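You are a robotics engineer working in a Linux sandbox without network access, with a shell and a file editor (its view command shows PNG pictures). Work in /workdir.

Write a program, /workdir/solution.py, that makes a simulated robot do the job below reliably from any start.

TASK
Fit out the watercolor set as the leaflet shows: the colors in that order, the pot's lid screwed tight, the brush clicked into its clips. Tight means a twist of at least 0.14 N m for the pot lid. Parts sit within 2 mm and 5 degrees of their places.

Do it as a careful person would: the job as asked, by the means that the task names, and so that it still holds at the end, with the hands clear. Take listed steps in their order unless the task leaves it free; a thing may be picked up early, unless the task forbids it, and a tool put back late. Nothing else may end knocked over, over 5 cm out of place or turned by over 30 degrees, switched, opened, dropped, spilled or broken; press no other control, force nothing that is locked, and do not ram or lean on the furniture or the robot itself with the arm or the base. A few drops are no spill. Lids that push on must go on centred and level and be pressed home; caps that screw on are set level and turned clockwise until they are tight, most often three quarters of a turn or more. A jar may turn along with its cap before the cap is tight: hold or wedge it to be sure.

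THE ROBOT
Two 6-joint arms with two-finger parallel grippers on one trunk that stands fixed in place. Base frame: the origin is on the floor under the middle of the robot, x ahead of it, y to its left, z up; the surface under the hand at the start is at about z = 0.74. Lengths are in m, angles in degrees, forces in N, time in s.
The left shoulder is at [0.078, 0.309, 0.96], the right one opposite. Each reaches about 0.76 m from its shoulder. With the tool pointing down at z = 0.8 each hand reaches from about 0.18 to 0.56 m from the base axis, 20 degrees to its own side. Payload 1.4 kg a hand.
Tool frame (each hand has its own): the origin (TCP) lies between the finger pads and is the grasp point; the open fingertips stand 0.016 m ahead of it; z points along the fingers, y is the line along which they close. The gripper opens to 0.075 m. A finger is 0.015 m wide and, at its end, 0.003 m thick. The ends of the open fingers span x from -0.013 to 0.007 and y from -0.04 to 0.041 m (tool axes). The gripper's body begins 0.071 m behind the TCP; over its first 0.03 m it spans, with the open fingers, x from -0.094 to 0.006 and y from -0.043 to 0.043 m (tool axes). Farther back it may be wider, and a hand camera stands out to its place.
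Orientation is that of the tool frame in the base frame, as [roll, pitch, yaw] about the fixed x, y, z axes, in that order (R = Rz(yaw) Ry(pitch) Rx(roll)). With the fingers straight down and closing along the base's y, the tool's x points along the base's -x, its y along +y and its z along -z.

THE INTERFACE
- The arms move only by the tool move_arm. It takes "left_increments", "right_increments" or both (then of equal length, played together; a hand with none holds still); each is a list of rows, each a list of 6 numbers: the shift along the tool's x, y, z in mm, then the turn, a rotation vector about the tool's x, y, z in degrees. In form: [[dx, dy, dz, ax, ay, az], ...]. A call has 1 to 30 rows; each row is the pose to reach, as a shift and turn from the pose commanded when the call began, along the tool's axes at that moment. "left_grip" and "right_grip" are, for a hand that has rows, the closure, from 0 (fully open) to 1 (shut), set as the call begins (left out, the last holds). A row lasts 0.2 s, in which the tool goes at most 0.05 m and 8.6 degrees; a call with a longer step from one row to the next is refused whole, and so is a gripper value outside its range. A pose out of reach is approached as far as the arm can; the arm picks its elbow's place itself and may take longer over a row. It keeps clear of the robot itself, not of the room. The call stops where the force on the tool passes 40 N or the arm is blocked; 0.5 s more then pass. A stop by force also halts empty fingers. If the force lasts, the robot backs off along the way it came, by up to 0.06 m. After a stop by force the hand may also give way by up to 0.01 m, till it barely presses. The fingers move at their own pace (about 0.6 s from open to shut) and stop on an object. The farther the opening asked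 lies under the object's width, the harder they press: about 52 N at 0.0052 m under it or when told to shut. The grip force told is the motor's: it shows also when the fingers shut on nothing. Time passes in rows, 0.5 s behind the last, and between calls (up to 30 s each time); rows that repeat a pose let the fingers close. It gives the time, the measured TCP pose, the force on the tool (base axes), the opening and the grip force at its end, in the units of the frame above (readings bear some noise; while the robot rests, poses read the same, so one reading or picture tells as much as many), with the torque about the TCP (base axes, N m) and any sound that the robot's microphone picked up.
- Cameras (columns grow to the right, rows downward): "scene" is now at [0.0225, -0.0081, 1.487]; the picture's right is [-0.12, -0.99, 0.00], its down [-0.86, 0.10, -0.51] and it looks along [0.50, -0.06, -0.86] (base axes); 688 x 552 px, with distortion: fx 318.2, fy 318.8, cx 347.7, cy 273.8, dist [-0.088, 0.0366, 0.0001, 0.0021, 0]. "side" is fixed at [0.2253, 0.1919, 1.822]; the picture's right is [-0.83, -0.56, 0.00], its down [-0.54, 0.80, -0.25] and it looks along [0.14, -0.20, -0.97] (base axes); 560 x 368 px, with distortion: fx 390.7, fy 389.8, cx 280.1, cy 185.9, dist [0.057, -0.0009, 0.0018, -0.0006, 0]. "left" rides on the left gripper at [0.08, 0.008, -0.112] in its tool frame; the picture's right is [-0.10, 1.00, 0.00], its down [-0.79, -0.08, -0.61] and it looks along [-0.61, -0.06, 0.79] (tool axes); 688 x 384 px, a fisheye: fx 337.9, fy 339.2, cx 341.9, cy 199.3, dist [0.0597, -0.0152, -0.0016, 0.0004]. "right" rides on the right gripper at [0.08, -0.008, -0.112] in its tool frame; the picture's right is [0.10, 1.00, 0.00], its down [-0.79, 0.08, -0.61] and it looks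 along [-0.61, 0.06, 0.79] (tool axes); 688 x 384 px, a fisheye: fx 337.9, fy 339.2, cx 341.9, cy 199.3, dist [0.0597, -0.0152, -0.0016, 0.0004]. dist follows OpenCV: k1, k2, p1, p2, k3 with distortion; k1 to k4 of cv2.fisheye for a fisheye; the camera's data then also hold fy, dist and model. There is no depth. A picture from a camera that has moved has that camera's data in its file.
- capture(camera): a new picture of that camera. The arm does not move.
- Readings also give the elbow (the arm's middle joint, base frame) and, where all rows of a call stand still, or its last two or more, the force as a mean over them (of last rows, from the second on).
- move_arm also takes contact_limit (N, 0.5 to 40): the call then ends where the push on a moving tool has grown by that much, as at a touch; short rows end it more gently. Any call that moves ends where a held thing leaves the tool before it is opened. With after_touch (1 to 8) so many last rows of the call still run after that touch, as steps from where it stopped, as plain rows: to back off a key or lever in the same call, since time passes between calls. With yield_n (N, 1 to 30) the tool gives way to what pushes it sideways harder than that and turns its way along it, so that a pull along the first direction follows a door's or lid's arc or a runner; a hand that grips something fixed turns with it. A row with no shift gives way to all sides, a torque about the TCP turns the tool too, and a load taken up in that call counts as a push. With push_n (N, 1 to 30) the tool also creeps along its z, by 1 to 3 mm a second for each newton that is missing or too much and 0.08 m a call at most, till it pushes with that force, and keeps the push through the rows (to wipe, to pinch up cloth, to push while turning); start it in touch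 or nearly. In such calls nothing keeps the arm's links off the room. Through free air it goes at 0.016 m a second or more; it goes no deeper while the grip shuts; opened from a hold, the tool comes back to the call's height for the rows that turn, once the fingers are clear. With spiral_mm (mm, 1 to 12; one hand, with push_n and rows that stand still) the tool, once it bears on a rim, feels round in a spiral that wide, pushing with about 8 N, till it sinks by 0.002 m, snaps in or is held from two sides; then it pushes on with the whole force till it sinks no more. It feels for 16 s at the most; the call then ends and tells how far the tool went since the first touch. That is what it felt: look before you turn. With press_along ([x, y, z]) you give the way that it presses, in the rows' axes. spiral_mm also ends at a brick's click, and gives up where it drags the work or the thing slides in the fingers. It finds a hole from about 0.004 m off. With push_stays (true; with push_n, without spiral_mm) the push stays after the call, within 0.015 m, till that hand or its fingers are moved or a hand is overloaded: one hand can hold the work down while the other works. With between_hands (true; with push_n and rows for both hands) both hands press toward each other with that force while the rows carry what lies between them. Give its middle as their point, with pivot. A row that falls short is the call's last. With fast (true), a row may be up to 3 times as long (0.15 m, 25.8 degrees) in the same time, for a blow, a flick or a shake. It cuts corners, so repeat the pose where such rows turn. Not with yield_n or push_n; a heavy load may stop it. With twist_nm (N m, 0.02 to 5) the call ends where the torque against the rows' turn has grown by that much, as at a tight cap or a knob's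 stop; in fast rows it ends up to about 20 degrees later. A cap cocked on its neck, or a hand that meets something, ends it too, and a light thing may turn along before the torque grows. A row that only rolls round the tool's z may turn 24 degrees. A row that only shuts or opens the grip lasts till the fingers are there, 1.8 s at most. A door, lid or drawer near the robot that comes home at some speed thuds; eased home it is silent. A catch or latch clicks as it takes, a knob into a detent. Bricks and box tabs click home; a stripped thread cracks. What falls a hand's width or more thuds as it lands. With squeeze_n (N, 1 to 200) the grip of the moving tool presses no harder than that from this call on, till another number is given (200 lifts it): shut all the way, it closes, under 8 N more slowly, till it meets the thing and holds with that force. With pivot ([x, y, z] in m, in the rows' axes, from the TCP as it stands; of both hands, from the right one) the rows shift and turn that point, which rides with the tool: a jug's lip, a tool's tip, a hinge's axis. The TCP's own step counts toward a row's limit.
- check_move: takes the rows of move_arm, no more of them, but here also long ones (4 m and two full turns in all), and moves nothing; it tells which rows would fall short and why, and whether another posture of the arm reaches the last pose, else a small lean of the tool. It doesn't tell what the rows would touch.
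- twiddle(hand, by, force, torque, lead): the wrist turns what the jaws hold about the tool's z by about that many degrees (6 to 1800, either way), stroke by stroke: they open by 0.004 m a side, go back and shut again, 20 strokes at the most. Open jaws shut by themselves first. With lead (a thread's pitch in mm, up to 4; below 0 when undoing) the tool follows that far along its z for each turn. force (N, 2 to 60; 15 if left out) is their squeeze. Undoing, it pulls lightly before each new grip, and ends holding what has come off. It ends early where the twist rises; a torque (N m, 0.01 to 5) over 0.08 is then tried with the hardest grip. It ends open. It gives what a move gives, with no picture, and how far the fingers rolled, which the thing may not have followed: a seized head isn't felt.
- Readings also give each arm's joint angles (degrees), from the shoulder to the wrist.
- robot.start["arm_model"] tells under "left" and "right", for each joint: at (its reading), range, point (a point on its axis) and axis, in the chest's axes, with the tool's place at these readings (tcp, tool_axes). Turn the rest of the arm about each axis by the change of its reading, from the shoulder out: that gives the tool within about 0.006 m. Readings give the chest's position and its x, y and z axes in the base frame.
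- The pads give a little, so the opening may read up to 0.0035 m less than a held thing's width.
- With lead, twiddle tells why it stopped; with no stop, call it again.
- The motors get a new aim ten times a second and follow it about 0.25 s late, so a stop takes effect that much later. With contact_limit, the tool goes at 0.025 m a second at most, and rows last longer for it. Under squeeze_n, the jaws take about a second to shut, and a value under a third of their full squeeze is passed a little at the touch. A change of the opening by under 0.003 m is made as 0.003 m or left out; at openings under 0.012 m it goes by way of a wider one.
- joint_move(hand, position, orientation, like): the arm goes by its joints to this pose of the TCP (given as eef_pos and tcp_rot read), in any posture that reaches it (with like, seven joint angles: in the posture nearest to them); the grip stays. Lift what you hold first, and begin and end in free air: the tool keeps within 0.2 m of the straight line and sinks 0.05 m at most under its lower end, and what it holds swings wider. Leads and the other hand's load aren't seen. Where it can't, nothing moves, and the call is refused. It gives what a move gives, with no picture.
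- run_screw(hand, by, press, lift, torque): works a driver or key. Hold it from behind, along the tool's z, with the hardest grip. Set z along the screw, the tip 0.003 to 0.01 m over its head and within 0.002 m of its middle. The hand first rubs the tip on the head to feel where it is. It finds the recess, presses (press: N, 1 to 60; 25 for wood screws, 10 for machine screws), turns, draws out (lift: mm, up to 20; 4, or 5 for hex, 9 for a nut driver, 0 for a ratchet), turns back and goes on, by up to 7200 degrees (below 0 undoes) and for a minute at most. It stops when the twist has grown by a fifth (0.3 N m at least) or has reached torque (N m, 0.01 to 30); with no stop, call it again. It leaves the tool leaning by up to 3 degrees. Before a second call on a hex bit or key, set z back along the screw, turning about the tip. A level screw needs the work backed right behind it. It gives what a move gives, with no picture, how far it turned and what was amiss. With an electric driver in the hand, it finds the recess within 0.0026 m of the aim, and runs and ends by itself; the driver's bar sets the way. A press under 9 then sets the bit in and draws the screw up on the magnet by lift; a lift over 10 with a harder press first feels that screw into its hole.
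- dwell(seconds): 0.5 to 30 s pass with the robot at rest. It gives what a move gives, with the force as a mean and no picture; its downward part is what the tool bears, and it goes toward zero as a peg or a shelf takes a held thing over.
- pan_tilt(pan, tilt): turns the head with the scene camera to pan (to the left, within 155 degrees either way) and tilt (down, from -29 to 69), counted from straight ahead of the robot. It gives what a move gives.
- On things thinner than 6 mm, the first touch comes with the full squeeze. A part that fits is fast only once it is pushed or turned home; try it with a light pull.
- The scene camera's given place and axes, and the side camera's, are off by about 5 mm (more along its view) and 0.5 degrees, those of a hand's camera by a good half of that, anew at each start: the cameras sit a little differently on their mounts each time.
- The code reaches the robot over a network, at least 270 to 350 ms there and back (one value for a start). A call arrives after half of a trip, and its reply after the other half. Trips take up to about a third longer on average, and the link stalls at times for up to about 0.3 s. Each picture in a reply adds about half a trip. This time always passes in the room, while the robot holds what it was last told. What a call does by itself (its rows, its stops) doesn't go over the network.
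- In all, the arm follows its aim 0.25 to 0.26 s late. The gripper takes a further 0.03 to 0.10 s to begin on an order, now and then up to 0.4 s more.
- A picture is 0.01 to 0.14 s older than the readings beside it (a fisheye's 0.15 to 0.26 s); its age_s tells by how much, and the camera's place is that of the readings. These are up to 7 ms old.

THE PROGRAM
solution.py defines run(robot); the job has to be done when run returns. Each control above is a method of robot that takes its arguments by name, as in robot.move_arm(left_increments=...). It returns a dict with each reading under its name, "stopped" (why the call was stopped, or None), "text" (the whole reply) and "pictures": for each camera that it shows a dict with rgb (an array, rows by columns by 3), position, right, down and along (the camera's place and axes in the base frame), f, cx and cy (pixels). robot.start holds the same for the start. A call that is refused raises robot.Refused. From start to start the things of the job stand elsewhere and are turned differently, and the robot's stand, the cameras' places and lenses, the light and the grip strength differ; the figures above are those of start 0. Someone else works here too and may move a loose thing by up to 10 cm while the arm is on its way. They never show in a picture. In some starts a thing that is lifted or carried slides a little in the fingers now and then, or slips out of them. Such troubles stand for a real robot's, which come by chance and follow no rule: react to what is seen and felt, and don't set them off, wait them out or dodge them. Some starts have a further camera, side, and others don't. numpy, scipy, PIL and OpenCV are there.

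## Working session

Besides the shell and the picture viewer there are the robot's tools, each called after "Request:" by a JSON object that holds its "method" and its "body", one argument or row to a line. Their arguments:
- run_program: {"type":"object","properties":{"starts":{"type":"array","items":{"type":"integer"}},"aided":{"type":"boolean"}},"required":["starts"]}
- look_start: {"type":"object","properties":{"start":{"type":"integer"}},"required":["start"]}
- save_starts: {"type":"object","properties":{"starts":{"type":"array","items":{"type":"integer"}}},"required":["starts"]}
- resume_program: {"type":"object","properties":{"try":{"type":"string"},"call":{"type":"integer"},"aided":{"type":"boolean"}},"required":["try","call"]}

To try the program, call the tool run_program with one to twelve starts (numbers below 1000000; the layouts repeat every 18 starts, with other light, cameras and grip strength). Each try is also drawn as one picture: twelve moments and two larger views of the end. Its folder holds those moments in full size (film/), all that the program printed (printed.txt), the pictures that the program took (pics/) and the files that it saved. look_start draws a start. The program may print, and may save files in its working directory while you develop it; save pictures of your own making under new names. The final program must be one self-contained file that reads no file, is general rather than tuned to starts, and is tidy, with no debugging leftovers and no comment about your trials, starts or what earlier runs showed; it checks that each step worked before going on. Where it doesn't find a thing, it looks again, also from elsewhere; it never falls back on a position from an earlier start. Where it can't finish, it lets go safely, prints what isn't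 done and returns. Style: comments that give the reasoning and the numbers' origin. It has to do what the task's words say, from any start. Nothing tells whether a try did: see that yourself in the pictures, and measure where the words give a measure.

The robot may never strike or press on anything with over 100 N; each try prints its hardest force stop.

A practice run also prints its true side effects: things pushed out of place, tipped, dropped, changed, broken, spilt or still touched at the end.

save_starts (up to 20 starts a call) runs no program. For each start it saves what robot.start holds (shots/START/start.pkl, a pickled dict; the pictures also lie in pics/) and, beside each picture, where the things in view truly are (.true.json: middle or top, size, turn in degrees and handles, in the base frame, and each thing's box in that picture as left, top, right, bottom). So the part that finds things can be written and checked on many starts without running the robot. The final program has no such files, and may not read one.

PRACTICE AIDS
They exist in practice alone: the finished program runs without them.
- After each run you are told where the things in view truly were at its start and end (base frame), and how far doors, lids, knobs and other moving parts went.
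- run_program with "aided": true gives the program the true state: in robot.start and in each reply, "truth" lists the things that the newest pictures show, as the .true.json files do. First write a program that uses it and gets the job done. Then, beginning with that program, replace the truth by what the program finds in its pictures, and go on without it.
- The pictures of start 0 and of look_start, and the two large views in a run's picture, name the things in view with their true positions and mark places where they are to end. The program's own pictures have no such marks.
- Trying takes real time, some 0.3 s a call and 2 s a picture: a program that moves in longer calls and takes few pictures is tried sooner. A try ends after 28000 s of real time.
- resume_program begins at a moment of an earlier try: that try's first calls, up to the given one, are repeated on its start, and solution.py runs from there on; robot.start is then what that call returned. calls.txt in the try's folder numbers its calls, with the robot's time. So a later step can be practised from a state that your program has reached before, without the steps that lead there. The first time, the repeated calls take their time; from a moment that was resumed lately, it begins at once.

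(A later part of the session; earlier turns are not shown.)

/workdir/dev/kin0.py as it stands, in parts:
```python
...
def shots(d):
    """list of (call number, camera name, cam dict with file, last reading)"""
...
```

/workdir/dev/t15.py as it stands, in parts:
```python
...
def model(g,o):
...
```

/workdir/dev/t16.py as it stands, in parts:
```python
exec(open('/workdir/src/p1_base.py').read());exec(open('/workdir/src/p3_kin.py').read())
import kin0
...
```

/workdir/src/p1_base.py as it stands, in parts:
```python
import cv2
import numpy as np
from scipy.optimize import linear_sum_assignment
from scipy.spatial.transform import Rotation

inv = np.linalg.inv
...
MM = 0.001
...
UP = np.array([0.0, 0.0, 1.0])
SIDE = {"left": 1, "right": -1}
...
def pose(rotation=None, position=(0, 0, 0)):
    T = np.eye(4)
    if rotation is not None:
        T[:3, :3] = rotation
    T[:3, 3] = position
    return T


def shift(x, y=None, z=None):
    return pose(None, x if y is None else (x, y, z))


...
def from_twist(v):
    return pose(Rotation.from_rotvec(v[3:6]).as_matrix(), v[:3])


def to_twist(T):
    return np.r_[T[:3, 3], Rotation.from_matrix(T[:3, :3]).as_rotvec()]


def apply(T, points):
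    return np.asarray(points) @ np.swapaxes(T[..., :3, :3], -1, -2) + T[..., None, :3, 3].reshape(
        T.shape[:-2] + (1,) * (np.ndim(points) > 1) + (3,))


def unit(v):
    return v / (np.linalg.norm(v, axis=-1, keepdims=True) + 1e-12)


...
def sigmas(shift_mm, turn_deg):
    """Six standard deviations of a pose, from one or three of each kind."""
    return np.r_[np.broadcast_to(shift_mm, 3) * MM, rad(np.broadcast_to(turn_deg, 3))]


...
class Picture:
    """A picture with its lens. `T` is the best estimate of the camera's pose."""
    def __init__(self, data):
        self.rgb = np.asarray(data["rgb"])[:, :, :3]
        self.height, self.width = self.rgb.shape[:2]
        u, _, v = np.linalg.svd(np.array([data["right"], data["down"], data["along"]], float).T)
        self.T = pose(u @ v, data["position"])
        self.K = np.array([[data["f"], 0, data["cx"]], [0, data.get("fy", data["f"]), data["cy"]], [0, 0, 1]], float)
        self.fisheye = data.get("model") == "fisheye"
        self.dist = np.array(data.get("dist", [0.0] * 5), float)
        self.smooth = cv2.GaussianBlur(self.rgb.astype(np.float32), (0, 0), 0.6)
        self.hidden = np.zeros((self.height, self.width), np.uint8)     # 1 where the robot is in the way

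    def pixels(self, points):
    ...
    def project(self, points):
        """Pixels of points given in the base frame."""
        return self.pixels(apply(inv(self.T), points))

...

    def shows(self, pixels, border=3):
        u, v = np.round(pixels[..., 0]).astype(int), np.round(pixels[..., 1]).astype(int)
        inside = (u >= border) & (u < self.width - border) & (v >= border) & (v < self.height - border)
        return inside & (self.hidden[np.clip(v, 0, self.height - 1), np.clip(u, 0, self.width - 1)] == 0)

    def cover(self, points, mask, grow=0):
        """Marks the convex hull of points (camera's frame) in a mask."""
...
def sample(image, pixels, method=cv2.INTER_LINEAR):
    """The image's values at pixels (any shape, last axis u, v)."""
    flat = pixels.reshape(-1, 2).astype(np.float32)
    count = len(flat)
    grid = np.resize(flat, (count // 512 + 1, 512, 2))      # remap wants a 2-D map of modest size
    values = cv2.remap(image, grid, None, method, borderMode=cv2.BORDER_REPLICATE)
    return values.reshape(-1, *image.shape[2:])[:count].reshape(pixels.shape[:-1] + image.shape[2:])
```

View /workdir/tmp/a.png

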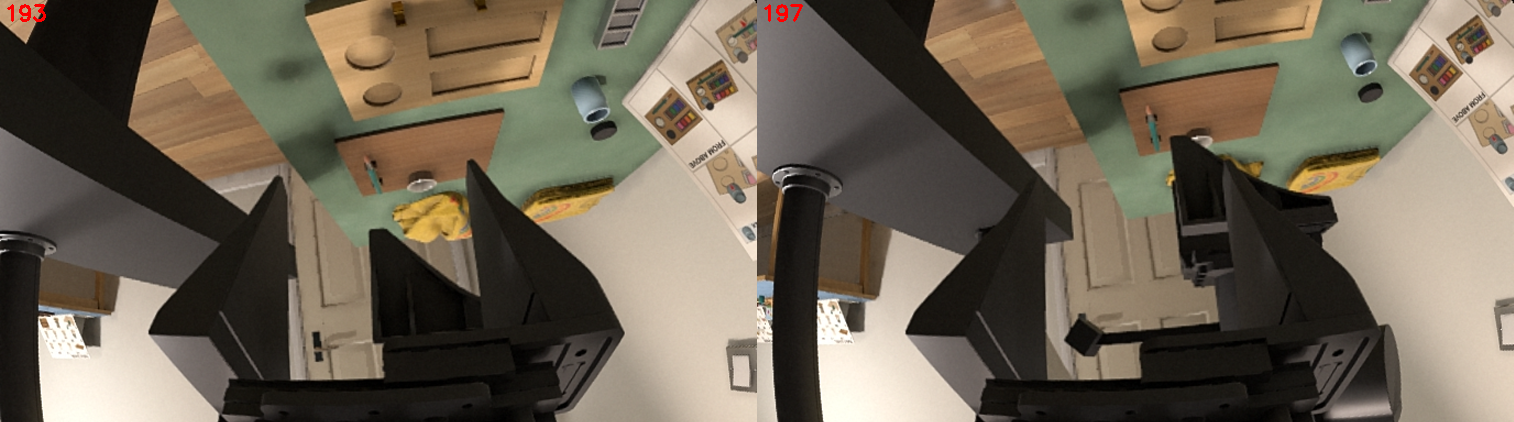

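```bash
cd /workdir && mv src/p3_kin.py src/p5_kin.py && python - <<'E'
s=open('src/p1_base.py').read()
s=s.replace("from scipy.spatial.transform import Rotation","from scipy.spatial import ConvexHull\nfrom scipy.spatial.transform import Rotation")
s=s.replace('''        self.hidden = np.zeros((self.height, self.width), np.uint8)     # 1 where the robot is in the way
''','''        self.robot = []             # (pose in the camera's frame, Solid) of the fingers
        self.border = np.zeros((self.height, self.width), np.uint8)     # 1 where the gripper's body shows
''')
s=s.replace('''    def shows(self, pixels, border=3):
        u, v = np.round(pixels[..., 0]).astype(int), np.round(pixels[..., 1]).astype(int)
        inside = (u >= border) & (u < self.width - border) & (v >= border) & (v < self.height - border)
        return inside & (self.hidden[np.clip(v, 0, self.height - 1), np.clip(u, 0, self.width - 1)] == 0)
''','''    def shows(self, pixels, margin=3):
        u, v = np.round(pixels[..., 0]).astype(int), np.round(pixels[..., 1]).astype(int)
        inside = (u >= margin) & (u < self.width - margin) & (v >= margin) & (v < self.height - margin)
        return inside & (self.border[np.clip(v, 0, self.height - 1), np.clip(u, 0, self.width - 1)] == 0)

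    def open_view(self):
        """A mask of the pixels that don't show the gripper."""
        mask = self.border.copy()
        for T, solid in self.robot:
            self.cover(apply(T, solid.outline), mask, grow=3)
        return mask == 0

    @cached_property
    def grain(self):
        """Edge strength (0 to 1) times the cosine and sine of twice its direction, for each pixel."""
        light = np.log(cv2.GaussianBlur(self.smooth, (0, 0), 0.8) + 15)
        gx, gy = (cv2.Sobel(light, cv2.CV_32F, dx, 1 - dx) / 8 for dx in (1, 0))
        xx, yy, xy = (gx * gx).sum(2), (gy * gy).sum(2), (gx * gy).sum(2)
        return np.dstack([xx - yy, 2 * xy]) / (xx + yy + 0.05 ** 2)[..., None]
''')
s=s.replace("import cv2\n","from functools import cached_property\n\nimport cv2\n",1)
open('src/p1_base.py','w').write(s)
E
cat > src/p2_shape.py <<'E'
# ----------------------------------------------------------------------------
# Shapes: the edges that a camera sees, and the solids that hide and obstruct
# ----------------------------------------------------------------------------

class Solid:
    """The convex hull of some corners."""

    def __init__(self, corners):
        self.corners = np.asarray(corners, float)
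        hull = ConvexHull(self.corners)
        self.planes = np.unique(hull.equations.round(6), axis=0)
        ends = self.corners[hull.simplices]
        steps = np.linspace(0, 1, 4)[:, None, None, None]
        self.outline = (ends + steps * (np.roll(ends, 1, 1) - ends)).reshape(-1, 3)

    def hides(self, eye, points, margin):
        """Does the line of sight pass through the solid, grown by margin, before it gets to the point?"""
        at_eye = eye @ self.planes[:, :3].T + self.planes[:, 3] - margin
        at_point = points @ self.planes[:, :3].T + self.planes[:, 3] - margin
        fall = at_eye - at_point
        crossing = at_eye / np.where(np.abs(fall) < 1e-9, 1e-9, fall)
        enter = np.where(fall > -1e-9, crossing, 0).max(-1)
        leave = np.where(fall <= -1e-9, crossing, 1).min(-1)
        return enter < leave


def box(x, y, z):
    """A box from three ranges in mm."""
    return Solid(np.array([(a, b, c) for a in x for b in y for c in z]) * MM)


def drum(*rings):
    """A round solid about z from (radius, z) pairs in mm."""
    a = np.arange(16) * np.pi / 8
    return Solid(np.vstack([np.c_[r * np.cos(a), r * np.sin(a), 0 * a + z] for r, z in rings]) * MM)


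class Shape:
    """A thing's model. Edges are sampled as points, each with its direction and its two faces."""

    def __init__(self, *solids):
        self.solids = list(solids)
        self.screens = []           # solids that hide some of the thing's own edges
        self.samples = []
        self.cones = []

    def edge(self, points, along, wings, normals, kind, window=(0, 0, 0, 1, 1, 0)):
        """wings reach from the edge across each face. kind is 1 for a ridge, -1 for a groove and 0 for
        a soft bend, seen only in outline. An edge in a hollow is seen through window: its middle,
        half sizes and whether it is round."""
        columns = [points, along, *wings, *normals, [kind], window]
        self.samples.append(np.hstack([np.broadcast_to(c, (len(points), np.shape(c)[-1])) for c in columns]))

    def sweep(self, profile, half=None, centre=(0, 0), step=2.5):
        """Carries a profile of (outward, z) pairs round an axis, or round a rectangle of the given half
        sizes (all mm). The profile runs up the outside, inward over the top and down into any hollow."""
        profile, centre = np.array(profile, float), np.r_[centre, 0.0]
        runs = unit(np.diff(profile, axis=0))
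        for i in range(1, len(profile) - 1):
            r, z = profile[i]
            base, out = self.ring(r, half, step)

            def spatial(v):
                return out * v[0] + UP * v[1]

            bend = runs[i - 1, 0] * runs[i, 1] - runs[i - 1, 1] * runs[i, 0]
            window = (0, 0, 0, 1, 1, 0)
            rim = np.flatnonzero(profile[:i, 1] == profile[:i, 1].max())[-1]
            if z < profile[rim, 1] - 0.5:
                size = profile[rim, 0] + np.array(half or (0, 0))
                window = np.r_[np.r_[centre + UP * profile[rim, 1], size] * MM, half is None]
            self.edge((centre + base + UP * z) * MM, np.cross(UP, out),
                      [spatial(profile[j] - profile[i]) * MM for j in (i - 1, i + 1)],
                      [spatial((runs[j, 1], -runs[j, 0])) for j in (i - 1, i)],
                      np.sign(bend) if abs(bend) > 0.4 else 0, window)
        for (r0, z0), (r1, z1) in zip(profile, profile[1:]):
            if z1 - z0 < 3:
                continue
            share = (np.arange(int((z1 - z0) / step) + 1) + 0.5) / (int((z1 - z0) / step) + 1)
            r, z = r0 + share * (r1 - r0), z0 + share * (z1 - z0)
            if half is None:
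                for side in (-1, 1):
                    self.cones += [(a * MM, b * MM, (r1 - r0) / (z1 - z0), side) for a, b in zip(r, z)]
                continue
            for sx, sy in ((1, 1), (1, -1), (-1, 1), (-1, -1)):
                self.edge((centre + np.c_[sx * (half[0] + r), sy * (half[1] + r), z]) * MM, UP,
                          [(0, -2 * sy * half[1] * MM, 0), (-2 * sx * half[0] * MM, 0, 0)],
                          [(sx, 0, 0), (0, sy, 0)], 1)
        return self

    @staticmethod
    def ring(r, half, step):
        """Points round a circle or a rectangle, and the outward direction at each."""
        if half is None:
            a = np.linspace(0, 2 * np.pi, max(8, int(2 * np.pi * r / step)), endpoint=False)
            out = np.c_[np.cos(a), np.sin(a), 0 * a]
            return out * r, out
        points, outs = [], []
        for axis, sign in ((0, 1), (1, 1), (0, -1), (1, -1)):
            out, reach = np.eye(3)[axis] * sign, half[1 - axis] + r - 1.5
            places = np.linspace(-reach, reach, int(2 * reach / step) + 1)
            points.append(out * (half[axis] + r) + places[:, None] * np.cross(UP, out))
            outs.append(np.tile(out, (len(places), 1)))
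        return np.vstack(points), np.vstack(outs)

    @cached_property
    def table(self):
        return np.vstack(self.samples)

    def edges(self, eye, stride=1):
        """The edge points, their directions and whether each shows from the eye (or from each of many)."""
        table = self.table[::stride]
        points, along, kind, window = table[:, 0:3], table[:, 3:6], table[:, 18], table[:, 19:]
        sight = eye[..., None, :] - points
        first, second = ((sight * table[:, k:k + 3]).sum(-1) > 0 for k in (12, 15))
        shown = np.where(kind > 0, first | second, np.where(kind < 0, first & second, first != second))
        rise = (window[:, 2] - points[:, 2]) / np.maximum(sight[..., 2], 1e-6)
        through = np.abs(points[:, :2] + rise[..., None] * sight[..., :2] - window[:, :2]) / window[:, 3:5]
        shown &= (window[:, 2] == 0) | (np.where(window[:, 5] > 0, np.hypot(*np.moveaxis(through, -1, 0)),
                                                 through.max(-1)) < 0.96)
        points, along = np.broadcast_to(points, sight.shape), np.broadcast_to(along, sight.shape)
        if self.cones:
            # A cone's outline lies where the line of sight grazes it.
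            r, z, slope, side = np.array(self.cones)[::stride].T
            x, y, height = (eye[..., k, None] for k in range(3))
            cosine = (r + slope * (height - z)) / (np.hypot(x, y) + 1e-9)
            a = np.arctan2(y, x) + side * np.arccos(np.clip(cosine, -1, 1))
            points = np.concatenate([points, np.stack([r * np.cos(a), r * np.sin(a), z + 0 * a], -1)], -2)
            along = np.concatenate([along, unit(np.stack([slope * np.cos(a), slope * np.sin(a), 1 + 0 * a], -1))], -2)
            shown = np.concatenate([shown, np.abs(cosine) < 0.8], -1)
        return points, along, shown


# ----------------------------------------------------------------------------
# Fitting shapes to pictures
# ----------------------------------------------------------------------------

def edge_pixels(picture, T, points, along):
    """The pixels of edge points of a thing at T (camera's frame), and the edge's normal at each."""
    pixels = picture.pixels(apply(T, points))
    way = unit(picture.pixels(apply(T, points + 0.1 * MM * along)) - pixels)
    return pixels, np.stack([-way[..., 1], way[..., 0]], -1)


def likeness(shape, poses, picture, blur=1.0, stride=2):
    """For each of many poses, how well the picture's edges run along the shape's (-1 to 1)."""
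    grain = cv2.GaussianBlur(picture.grain, (0, 0), blur) * picture.open_view()[..., None]
    scores = []
    for batch in np.array_split(inv(picture.T) @ poses, len(poses) // 500 + 1):
        points, along, shown = shape.edges(inv(batch)[:, :3, 3], stride)
        pixels, normal = edge_pixels(picture, batch, points, along)
        found = sample(grain, pixels) * picture.shows(pixels)[..., None]
        match = found[..., 0] * (2 * normal[..., 0] ** 2 - 1) + found[..., 1] * 2 * normal[..., 0] * normal[..., 1]
        scores.append((match * shown).sum(-1) / (shown.sum(-1) + 1))
    return np.concatenate(scores)


def find_edges(shape, T, picture, radius, screens):
    """Looks across each visible edge of a thing at T for the picture's edge, within radius pixels.
    Returns the edge points, the pixels found, the normals there, the contrasts and the weights."""
    seen = inv(picture.T) @ T
    eye = inv(seen)[:3, 3]
    points, along, shown = shape.edges(eye)
    pixels, normal = edge_pixels(picture, seen, points, along)
    shown = shown & picture.shows(pixels)

    # An edge beside a face that shows only 1 to 3 pixels wide blurs into its neighbour.
    weight = np.ones(len(points))
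    table, count = shape.table, len(shape.table)
    for wing, face in ((6, 12), (9, 15)):
        across = picture.pixels(apply(seen, table[:, :3] + table[:, wing:wing + 3])) - pixels[:count]
        width = np.abs((across * normal[:count]).sum(-1))
        facing = ((eye - table[:, :3]) * table[:, face:face + 3]).sum(-1) > 0
        weight[:count][facing & (width > 0.8) & (width < 2.8) & (table[:, 18] != 0)] = 0.25

    others = [(inv(seen) @ where, solid) for where, solid in picture.robot]
    others += [(inv(T) @ where, solid) for where, solid in screens] + [(np.eye(4), s) for s in shape.screens]
    for where, solid in others:
        back = inv(where)
        shown[shown] = ~solid.hides(apply(back, eye), apply(back, points[shown]), 0.8 * MM)
    points, pixels, normal, weight = points[shown], pixels[shown], normal[shown], weight[shown]
    if not len(points):
        return points, pixels, normal, weight, weight

    steps = np.arange(-radius - 1, radius + 1.1, 0.5)
    beside = np.array([-1.5, 0, 1.5])[:, None, None, None] * (normal[:, None, ::-1] * [1, -1])
    profile = sample(picture.smooth, pixels[:, None] + steps[:, None] * normal[:, None] + beside,
                     cv2.INTER_CUBIC).mean(0)
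    contrast = np.linalg.norm(profile[:, :-2] - profile[:, 2:], axis=-1) / (profile.mean((1, 2))[:, None] + 10)
    steps = steps[1:-1]
    peak = np.pad((contrast[:, 1:-1] >= contrast[:, :-2]) & (contrast[:, 1:-1] > contrast[:, 2:]), ((0, 0), (1, 1)))
    best = np.clip((peak * np.sqrt(contrast) * np.exp(-0.5 * (steps / (0.7 * radius)) ** 2)).argmax(1), 1, len(steps) - 2)
    rows = np.arange(len(best))
    before, top, after = (contrast[rows, best + k] for k in (-1, 0, 1))
    offset = steps[best] + np.clip(0.25 * (before - after) / np.minimum(before - 2 * top + after, -1e-9), -0.5, 0.5)
    return points, pixels + offset[:, None] * normal, normal, top * peak[rows, best], weight


class Fit:
    """Fits a shape's pose to its edges in several pictures.

    prior is a pose and its information matrix (for twists in the thing's frame). Each picture's
    camera may be off by wobble; the pose that results is the one that suits the last picture.
    support is the share of visible edge points that have an edge within a pixel, seen their number."""

    def __init__(self, shape, T, pictures, prior, radii=(5, 3, 2, 2), screens=(), wobble=sigmas(0.7, 0.15)):
        count = len(pictures)
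        slack = np.zeros((count, 6))
        for radius in radii:
            found = [find_edges(shape, T @ from_twist(s), p, radius, screens) for p, s in zip(pictures, slack)]
            for _ in range(3):
                A = np.diag(np.r_[np.zeros(6), np.tile(wobble ** -2.0, count)])
                A[:6, :6] = prior[1]
                b = -A @ np.r_[to_twist(inv(prior[0]) @ T), slack.ravel()]
                self.hits = []
                for i, (picture, (points, pixels, normal, contrast, weight)) in enumerate(zip(pictures, found)):
                    seen = inv(picture.T) @ T @ from_twist(slack[i])
                    nudged = apply(seen, points + 0.01 * MM * np.r_[[np.zeros(3)], np.eye(3)][:, None])
                    miss = ((picture.pixels(nudged) - pixels) * normal).sum(-1)
                    slope = (miss[1:] - miss[0]).T / (0.01 * MM)
                    J, miss = np.c_[slope, np.cross(points, slope)], miss[0]
                    # Neighbouring points share their errors, hence the generous 0.8 pixels.
                    clear = np.clip(contrast / 0.08 - 0.3, 0, 1)
                    w = weight * clear / (1 + (miss / max(0.4, radius / 4)) ** 2) / 0.8 ** 2
                    for one in (0, 6 + 6 * i):
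                        b[one:one + 6] -= J.T @ (w * miss)
                        for other in (0, 6 + 6 * i):
                            A[one:one + 6, other:other + 6] += J.T @ (w[:, None] * J)
                    self.hits.append((weight @ (clear * np.exp(-0.5 * (miss / 0.7) ** 2)), weight.sum()))
                step = np.linalg.solve(A, b)
                T, slack = T @ from_twist(step[:6]), slack + step[6:].reshape(-1, 6)
        self.T = T @ from_twist(slack[-1])
        last = np.c_[np.eye(6), np.zeros((6, 6 * count - 6)), np.eye(6)]
        self.spread = last @ inv(A) @ last.T
        good, self.seen = np.sum(self.hits, 0)
        self.support = good / (self.seen + 5)


def loosely(T, shift_mm=30, turn_deg=30):
    """A prior round a pose."""
    return T, np.diag(sigmas(shift_mm, turn_deg) ** -2.0)


def grid(*axes):
    """Every combination of the values of the axes, one to a row."""
    return np.stack(np.meshgrid(*axes, indexing="ij"), -1).reshape(-1, len(axes))


def shifts(offsets):
    T = np.tile(np.eye(4), (len(offsets), 1, 1))
    T[:, :3, 3] = offsets
    return T
E
cat > src/p3_models.py <<'E'
# ----------------------------------------------------------------------------
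# The things of the job and the gripper, as measured in the hand cameras' pictures (mm)
# ----------------------------------------------------------------------------

POCKETS = ((-37.8, 43.9), (-37.8, -16.1))
POT_RECESS, DISH_RECESS = (66.0, 43.9), (66.0, -20.0)
CLIPS = ((-28.0, -64.0), (36.0, -64.0))
BLOCK_TOP, BLOCK_FLOOR = 15.0, 10.3


def block_shape():
    clips = [box((x - 4, x + 4), (y - 8.3, y + 8.3), (BLOCK_TOP, 29.5)) for x, y in CLIPS]
    shape = Shape(box((-105, 105), (-80, 80), (0, BLOCK_TOP)), *clips)
    shape.screens = clips
    shape.sweep([(-9, 0), (0, 0), (0, BLOCK_TOP), (-9, BLOCK_TOP)], (105, 80), step=4)
    hollow = np.array([(9, BLOCK_TOP), (0, BLOCK_TOP), (0, BLOCK_FLOOR), (-9, BLOCK_FLOOR)])
    for centre in POCKETS:
        shape.sweep(hollow, (53.7, 19.75), centre, step=4)
    shape.sweep(hollow + (19.8, 0), None, POT_RECESS, step=4)
    return shape.sweep(hollow + (21.9, 0), None, DISH_RECESS, step=4)


BLOCK = block_shape()

# A finger's sections in the hand's frame: z, x of its back, thickness. Its front is at x = 7.
FINGER = np.array([(15.85, -4.2, 2.75), (0, -18.1, 5.6), (-10.84, -24.6, 7.5), (-25, -34, 13.4), (-62, -80, 26)])


def finger_solids(side):
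    def section(z, back, thickness):
        return [(x, side * y, z) for x in (7, back) for y in (0, thickness)]

    return [Solid(np.array(section(*a) + section(*b)) * MM) for a, b in zip(FINGER[[0, 2]], FINGER[[2, 4]])]


FINGER_SOLIDS = {side: finger_solids(side) for side in (-1, 1)}


def finger_shape(opening):
    """The outlines of both fingers near their tips, as the hand's camera sees them."""
    shape = Shape()
    for side in (-1, 1):
        z, back, thickness = FINGER[:4].T
        lines = [np.c_[0 * z + 7, side * (opening / MM / 2 + thickness), z]]
        if opening > 0.05:
            lines.append(np.c_[back, 0 * z + side * opening / MM / 2, z])
        for line in lines:
            for a, b in zip(line, line[1:]):
                points = a + np.linspace(0.12, 0.88, 8)[:, None] * (b - a)
                shape.edge(points * MM, unit(b - a), [UP, UP], [-UP, -UP], 1)
        tip = np.tile((7, side * (opening / MM / 2 + 0.7), z[0]), (3, 1))
        shape.edge(tip * MM, (0, 1, 0), [UP, UP], [-UP, -UP], 1)
    return shape
E
cat > build.py <<'E'
import glob,sys
parts=sorted(glob.glob('/workdir/src/p*.py'))
s='\n\n\n'.join(open(p).read().strip('\n') for p in parts)+'\n'
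open('/workdir/dev/lib.py','w').write(s)
if len(sys.argv)>1: open('/workdir/solution.py','w').write(s)
print(len(s.splitlines()),'lines')
E
python build.py
cat > dev/u1.py <<'E'
from lib import *
import kin0,pickle,time
np.set_printoptions(precision=2,suppress=True,linewidth=200)
U=np.r_[[1e3]*3,[57.3]*3]
def mount(h):
    s=SIDE[h]
    R=np.array([[-.0977*s,-.787,-.6092],[.9952,-.0772*s,-.0599*s],[0,-.6121,.7907]])
    u,_,v=np.linalg.svd(R); return pose(u@v,(.08,.008*s,-.1123))
def load(c,h,opening):
    c=dict(c); c['rgb']=cv2.imread(c['file'])[:,:,::-1].copy(); p=Picture(c)
    if h in SIDE:
        Y=inv(mount(h))
        p.robot=[(Y@shift(0,s*opening/2,0),so) for s in(-1,1) for so in FINGER_SOLIDS[s]]
    return p
def overlay(p,shape,T,sc=2,im=None,screens=(),col=(255,0,255)):
    if im is None: im=cv2.resize(p.rgb,None,fx=sc,fy=sc,interpolation=cv2.INTER_CUBIC)
    pts,px,nn,con,w=find_edges(shape,T,p,2,screens)
    for u,ww in zip(p.project(apply(T,pts)),w):
        cv2.circle(im,tuple(np.round(((u+.5)*sc-.5)*16).astype(int).tolist()),12,col if ww>.5 else (0,255,255),-1,cv2.LINE_AA,4)
    return im
def save(f,rgb): cv2.imwrite(f,np.ascontiguousarray(rgb[:,:,::-1]))
if __name__=='__main__':
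    S=[s for s in kin0.shots('../runs/005_start8') if s[1]!='scene' and abs(s[3][s[1]+'_eef_pos'][1])>.42]
    ims=[]
    for n,h,c,rd,tr in (S[0],S[3],S[5],S[8]):
        p=load(c,h,rd[h+'_opening']); im=np.clip(255*(p.rgb/255.)**.6,0,255).astype(np.uint8); im[~p.open_view()]+=np.array([0,0,40],np.uint8); ims.append(im)
    save('../tmp/a.png',np.vstack([np.hstack(ims[:2]),np.hstack(ims[2:])]))
E
cd dev && python u1.py
```

```text
583 lines
```

View /workdir/tmp/a.png

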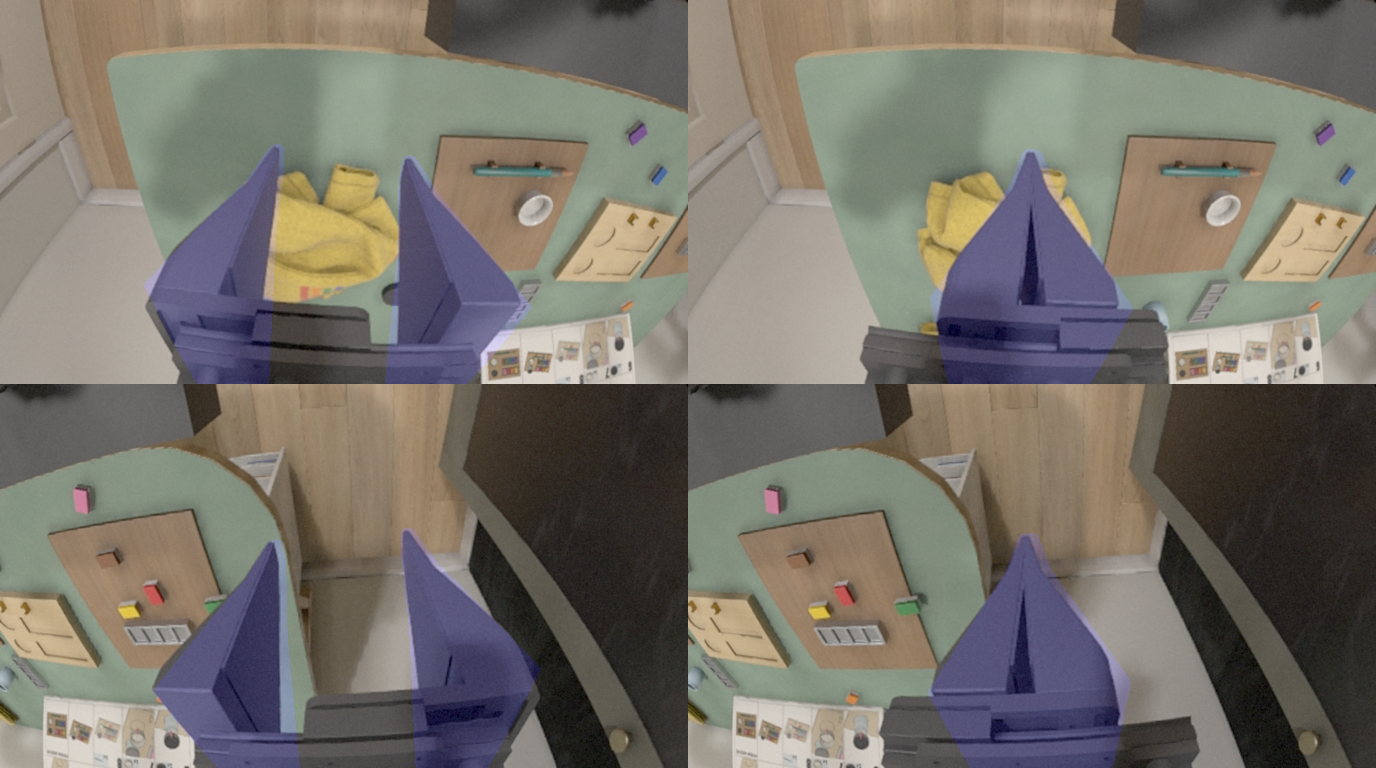

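```bash
cd /workdir/dev && cat > u2.py <<'E'
from u1 import *
import json,glob
def things(st):
    th={}
    for f in glob.glob(f'../shots/{st}/pics/*.true.json'):
        for t in json.load(open(f))['things']: th[(t['name'],tuple(t['centre']))]=t
    return list(th.values())
def chroma(v):
    l=np.log(v+3.); return np.stack([l[...,0]-l[...,1],l[...,1]-l[...,2],l.mean(-1)],-1)
if __name__=='__main__':
  ims=[]
  for st in range(18):
    s=pickle.load(open(f'../shots/{st}/start.pkl','rb')); p=Picture(s['pictures']['scene']); th=things(st)
    G=grid(np.arange(.9,.1,-.004),np.arange(.6,-.6,-.004)); o=sample(p.smooth,p.project(np.c_[G,0*G[:,0]+.745])).reshape(200,-1,3)
    ims.append(o.astype(np.uint8)); c=chroma(o).reshape(-1,3); green=np.median(c[c[:,0]<-.12],0); out=[green]
    for nm in('block','board'):
        b=[t for t in th if nm in t['name']]
        if not b: continue
        b=b[0]; T=shift(*b['centre'][:2],.75)@rz(b['yaw']); v=chroma(sample(p.smooth,p.project(apply(T,grid(np.linspace(-.08,.08,12),np.linspace(-.06,.06,12),[0])))))
        out.append(np.median(v,0)-green)
    print(st,*out,s['head pan, tilt'],p.T[:3,3])
  save('../tmp/a.png',np.vstack([np.hstack(ims[i:i+6]) for i in(0,6,12)]))
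E
python u2.py
```

```text
0 [-0.16  0.15  4.71] [0.35 0.16 0.29] [ 0.42  0.11 -0.29] [-6.7, 59.6] [ 0.02 -0.01  1.49]
1 [-0.27  0.11  4.22] [0.38 0.17 0.36] [ 0.2  -0.15 -0.71] [-15.8, 50.2] [ 0.03 -0.02  1.5 ]
2 [-0.17  0.22  4.26] [0.42 0.19 0.54] [0.51 0.16 0.27] [-4.1, 52.3] [ 0.03 -0.01  1.5 ]
3 [-0.17  0.17  4.48] [0.35 0.16 0.2 ] [ 0.43  0.14 -0.42] [-11.8, 61.5] [ 0.02 -0.01  1.48]
4 [-0.13  0.25  4.55] [ 0.35  0.15 -0.19] [ 0.45  0.13 -0.55] [-8.2, 61.0] [ 0.02 -0.01  1.49]
5 [-0.12  0.2   4.68] [0.35 0.14 0.37] [4.9, 59.4] [0.02 0.01 1.49]
6 [-0.13  0.18  4.52] [0.35 0.16 0.1 ] [ 0.45  0.12 -0.22] [-11.5, 66.9] [ 0.01 -0.01  1.48]
7 [-0.16  0.19  4.53] [ 0.33  0.11 -0.03] [ 0.45  0.14 -0.15] [-17.7, 55.3] [ 0.02 -0.02  1.49]
8 [-0.13  0.22  4.65] [0.35 0.16 0.34] [ 0.44  0.14 -0.21] [-1.0, 62.5] [ 0.02 -0.    1.48]
9 [-0.16  0.17  4.71] [0.33 0.11 0.04] [ 0.43  0.13 -0.22] [2.6, 58.6] [0.02 0.   1.49]
10 [-0.16  0.21  4.78] [0.35 0.15 0.27] [ 0.44  0.14 -0.32] [5.9, 60.3] [0.02 0.01 1.49]
11 [-0.13  0.26  4.53] [ 0.34  0.14 -0.27] [ 0.43  0.12 -0.46] [7.0, 60.0] [0.02 0.01 1.49]
12 [-0.14  0.2   4.6 ] [0.35 0.16 0.08] [ 0.41  0.09 -0.56] [-8.6, 57.7] [ 0.02 -0.01  1.49]
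13 [-0.24  0.22  4.35] [0.49 0.17 0.56] [ 0.36 -0.11 -0.1 ] [-4.4, 64.9] [ 0.02 -0.    1.48]
14 [-0.21  0.22  4.03] [0.48 0.16 0.48] [0.56 0.14 0.19] [-3.6, 61.7] [ 0.02 -0.    1.48]
15 [-0.12  0.2   4.78] [ 0.36  0.16 -0.03] [ 0.44  0.09 -0.4 ] [-7.3, 61.2] [ 0.02 -0.01  1.49]
16 [-0.13  0.19  4.74] [0.35 0.14 0.29] [ 0.44  0.13 -0.15] [-9.3, 62.5] [ 0.02 -0.01  1.48]
17 [-0.17  0.19  4.45] [0.36 0.16 0.09] [ 0.44  0.14 -0.35] [-9.5, 61.3] [ 0.02 -0.01  1.48]
```

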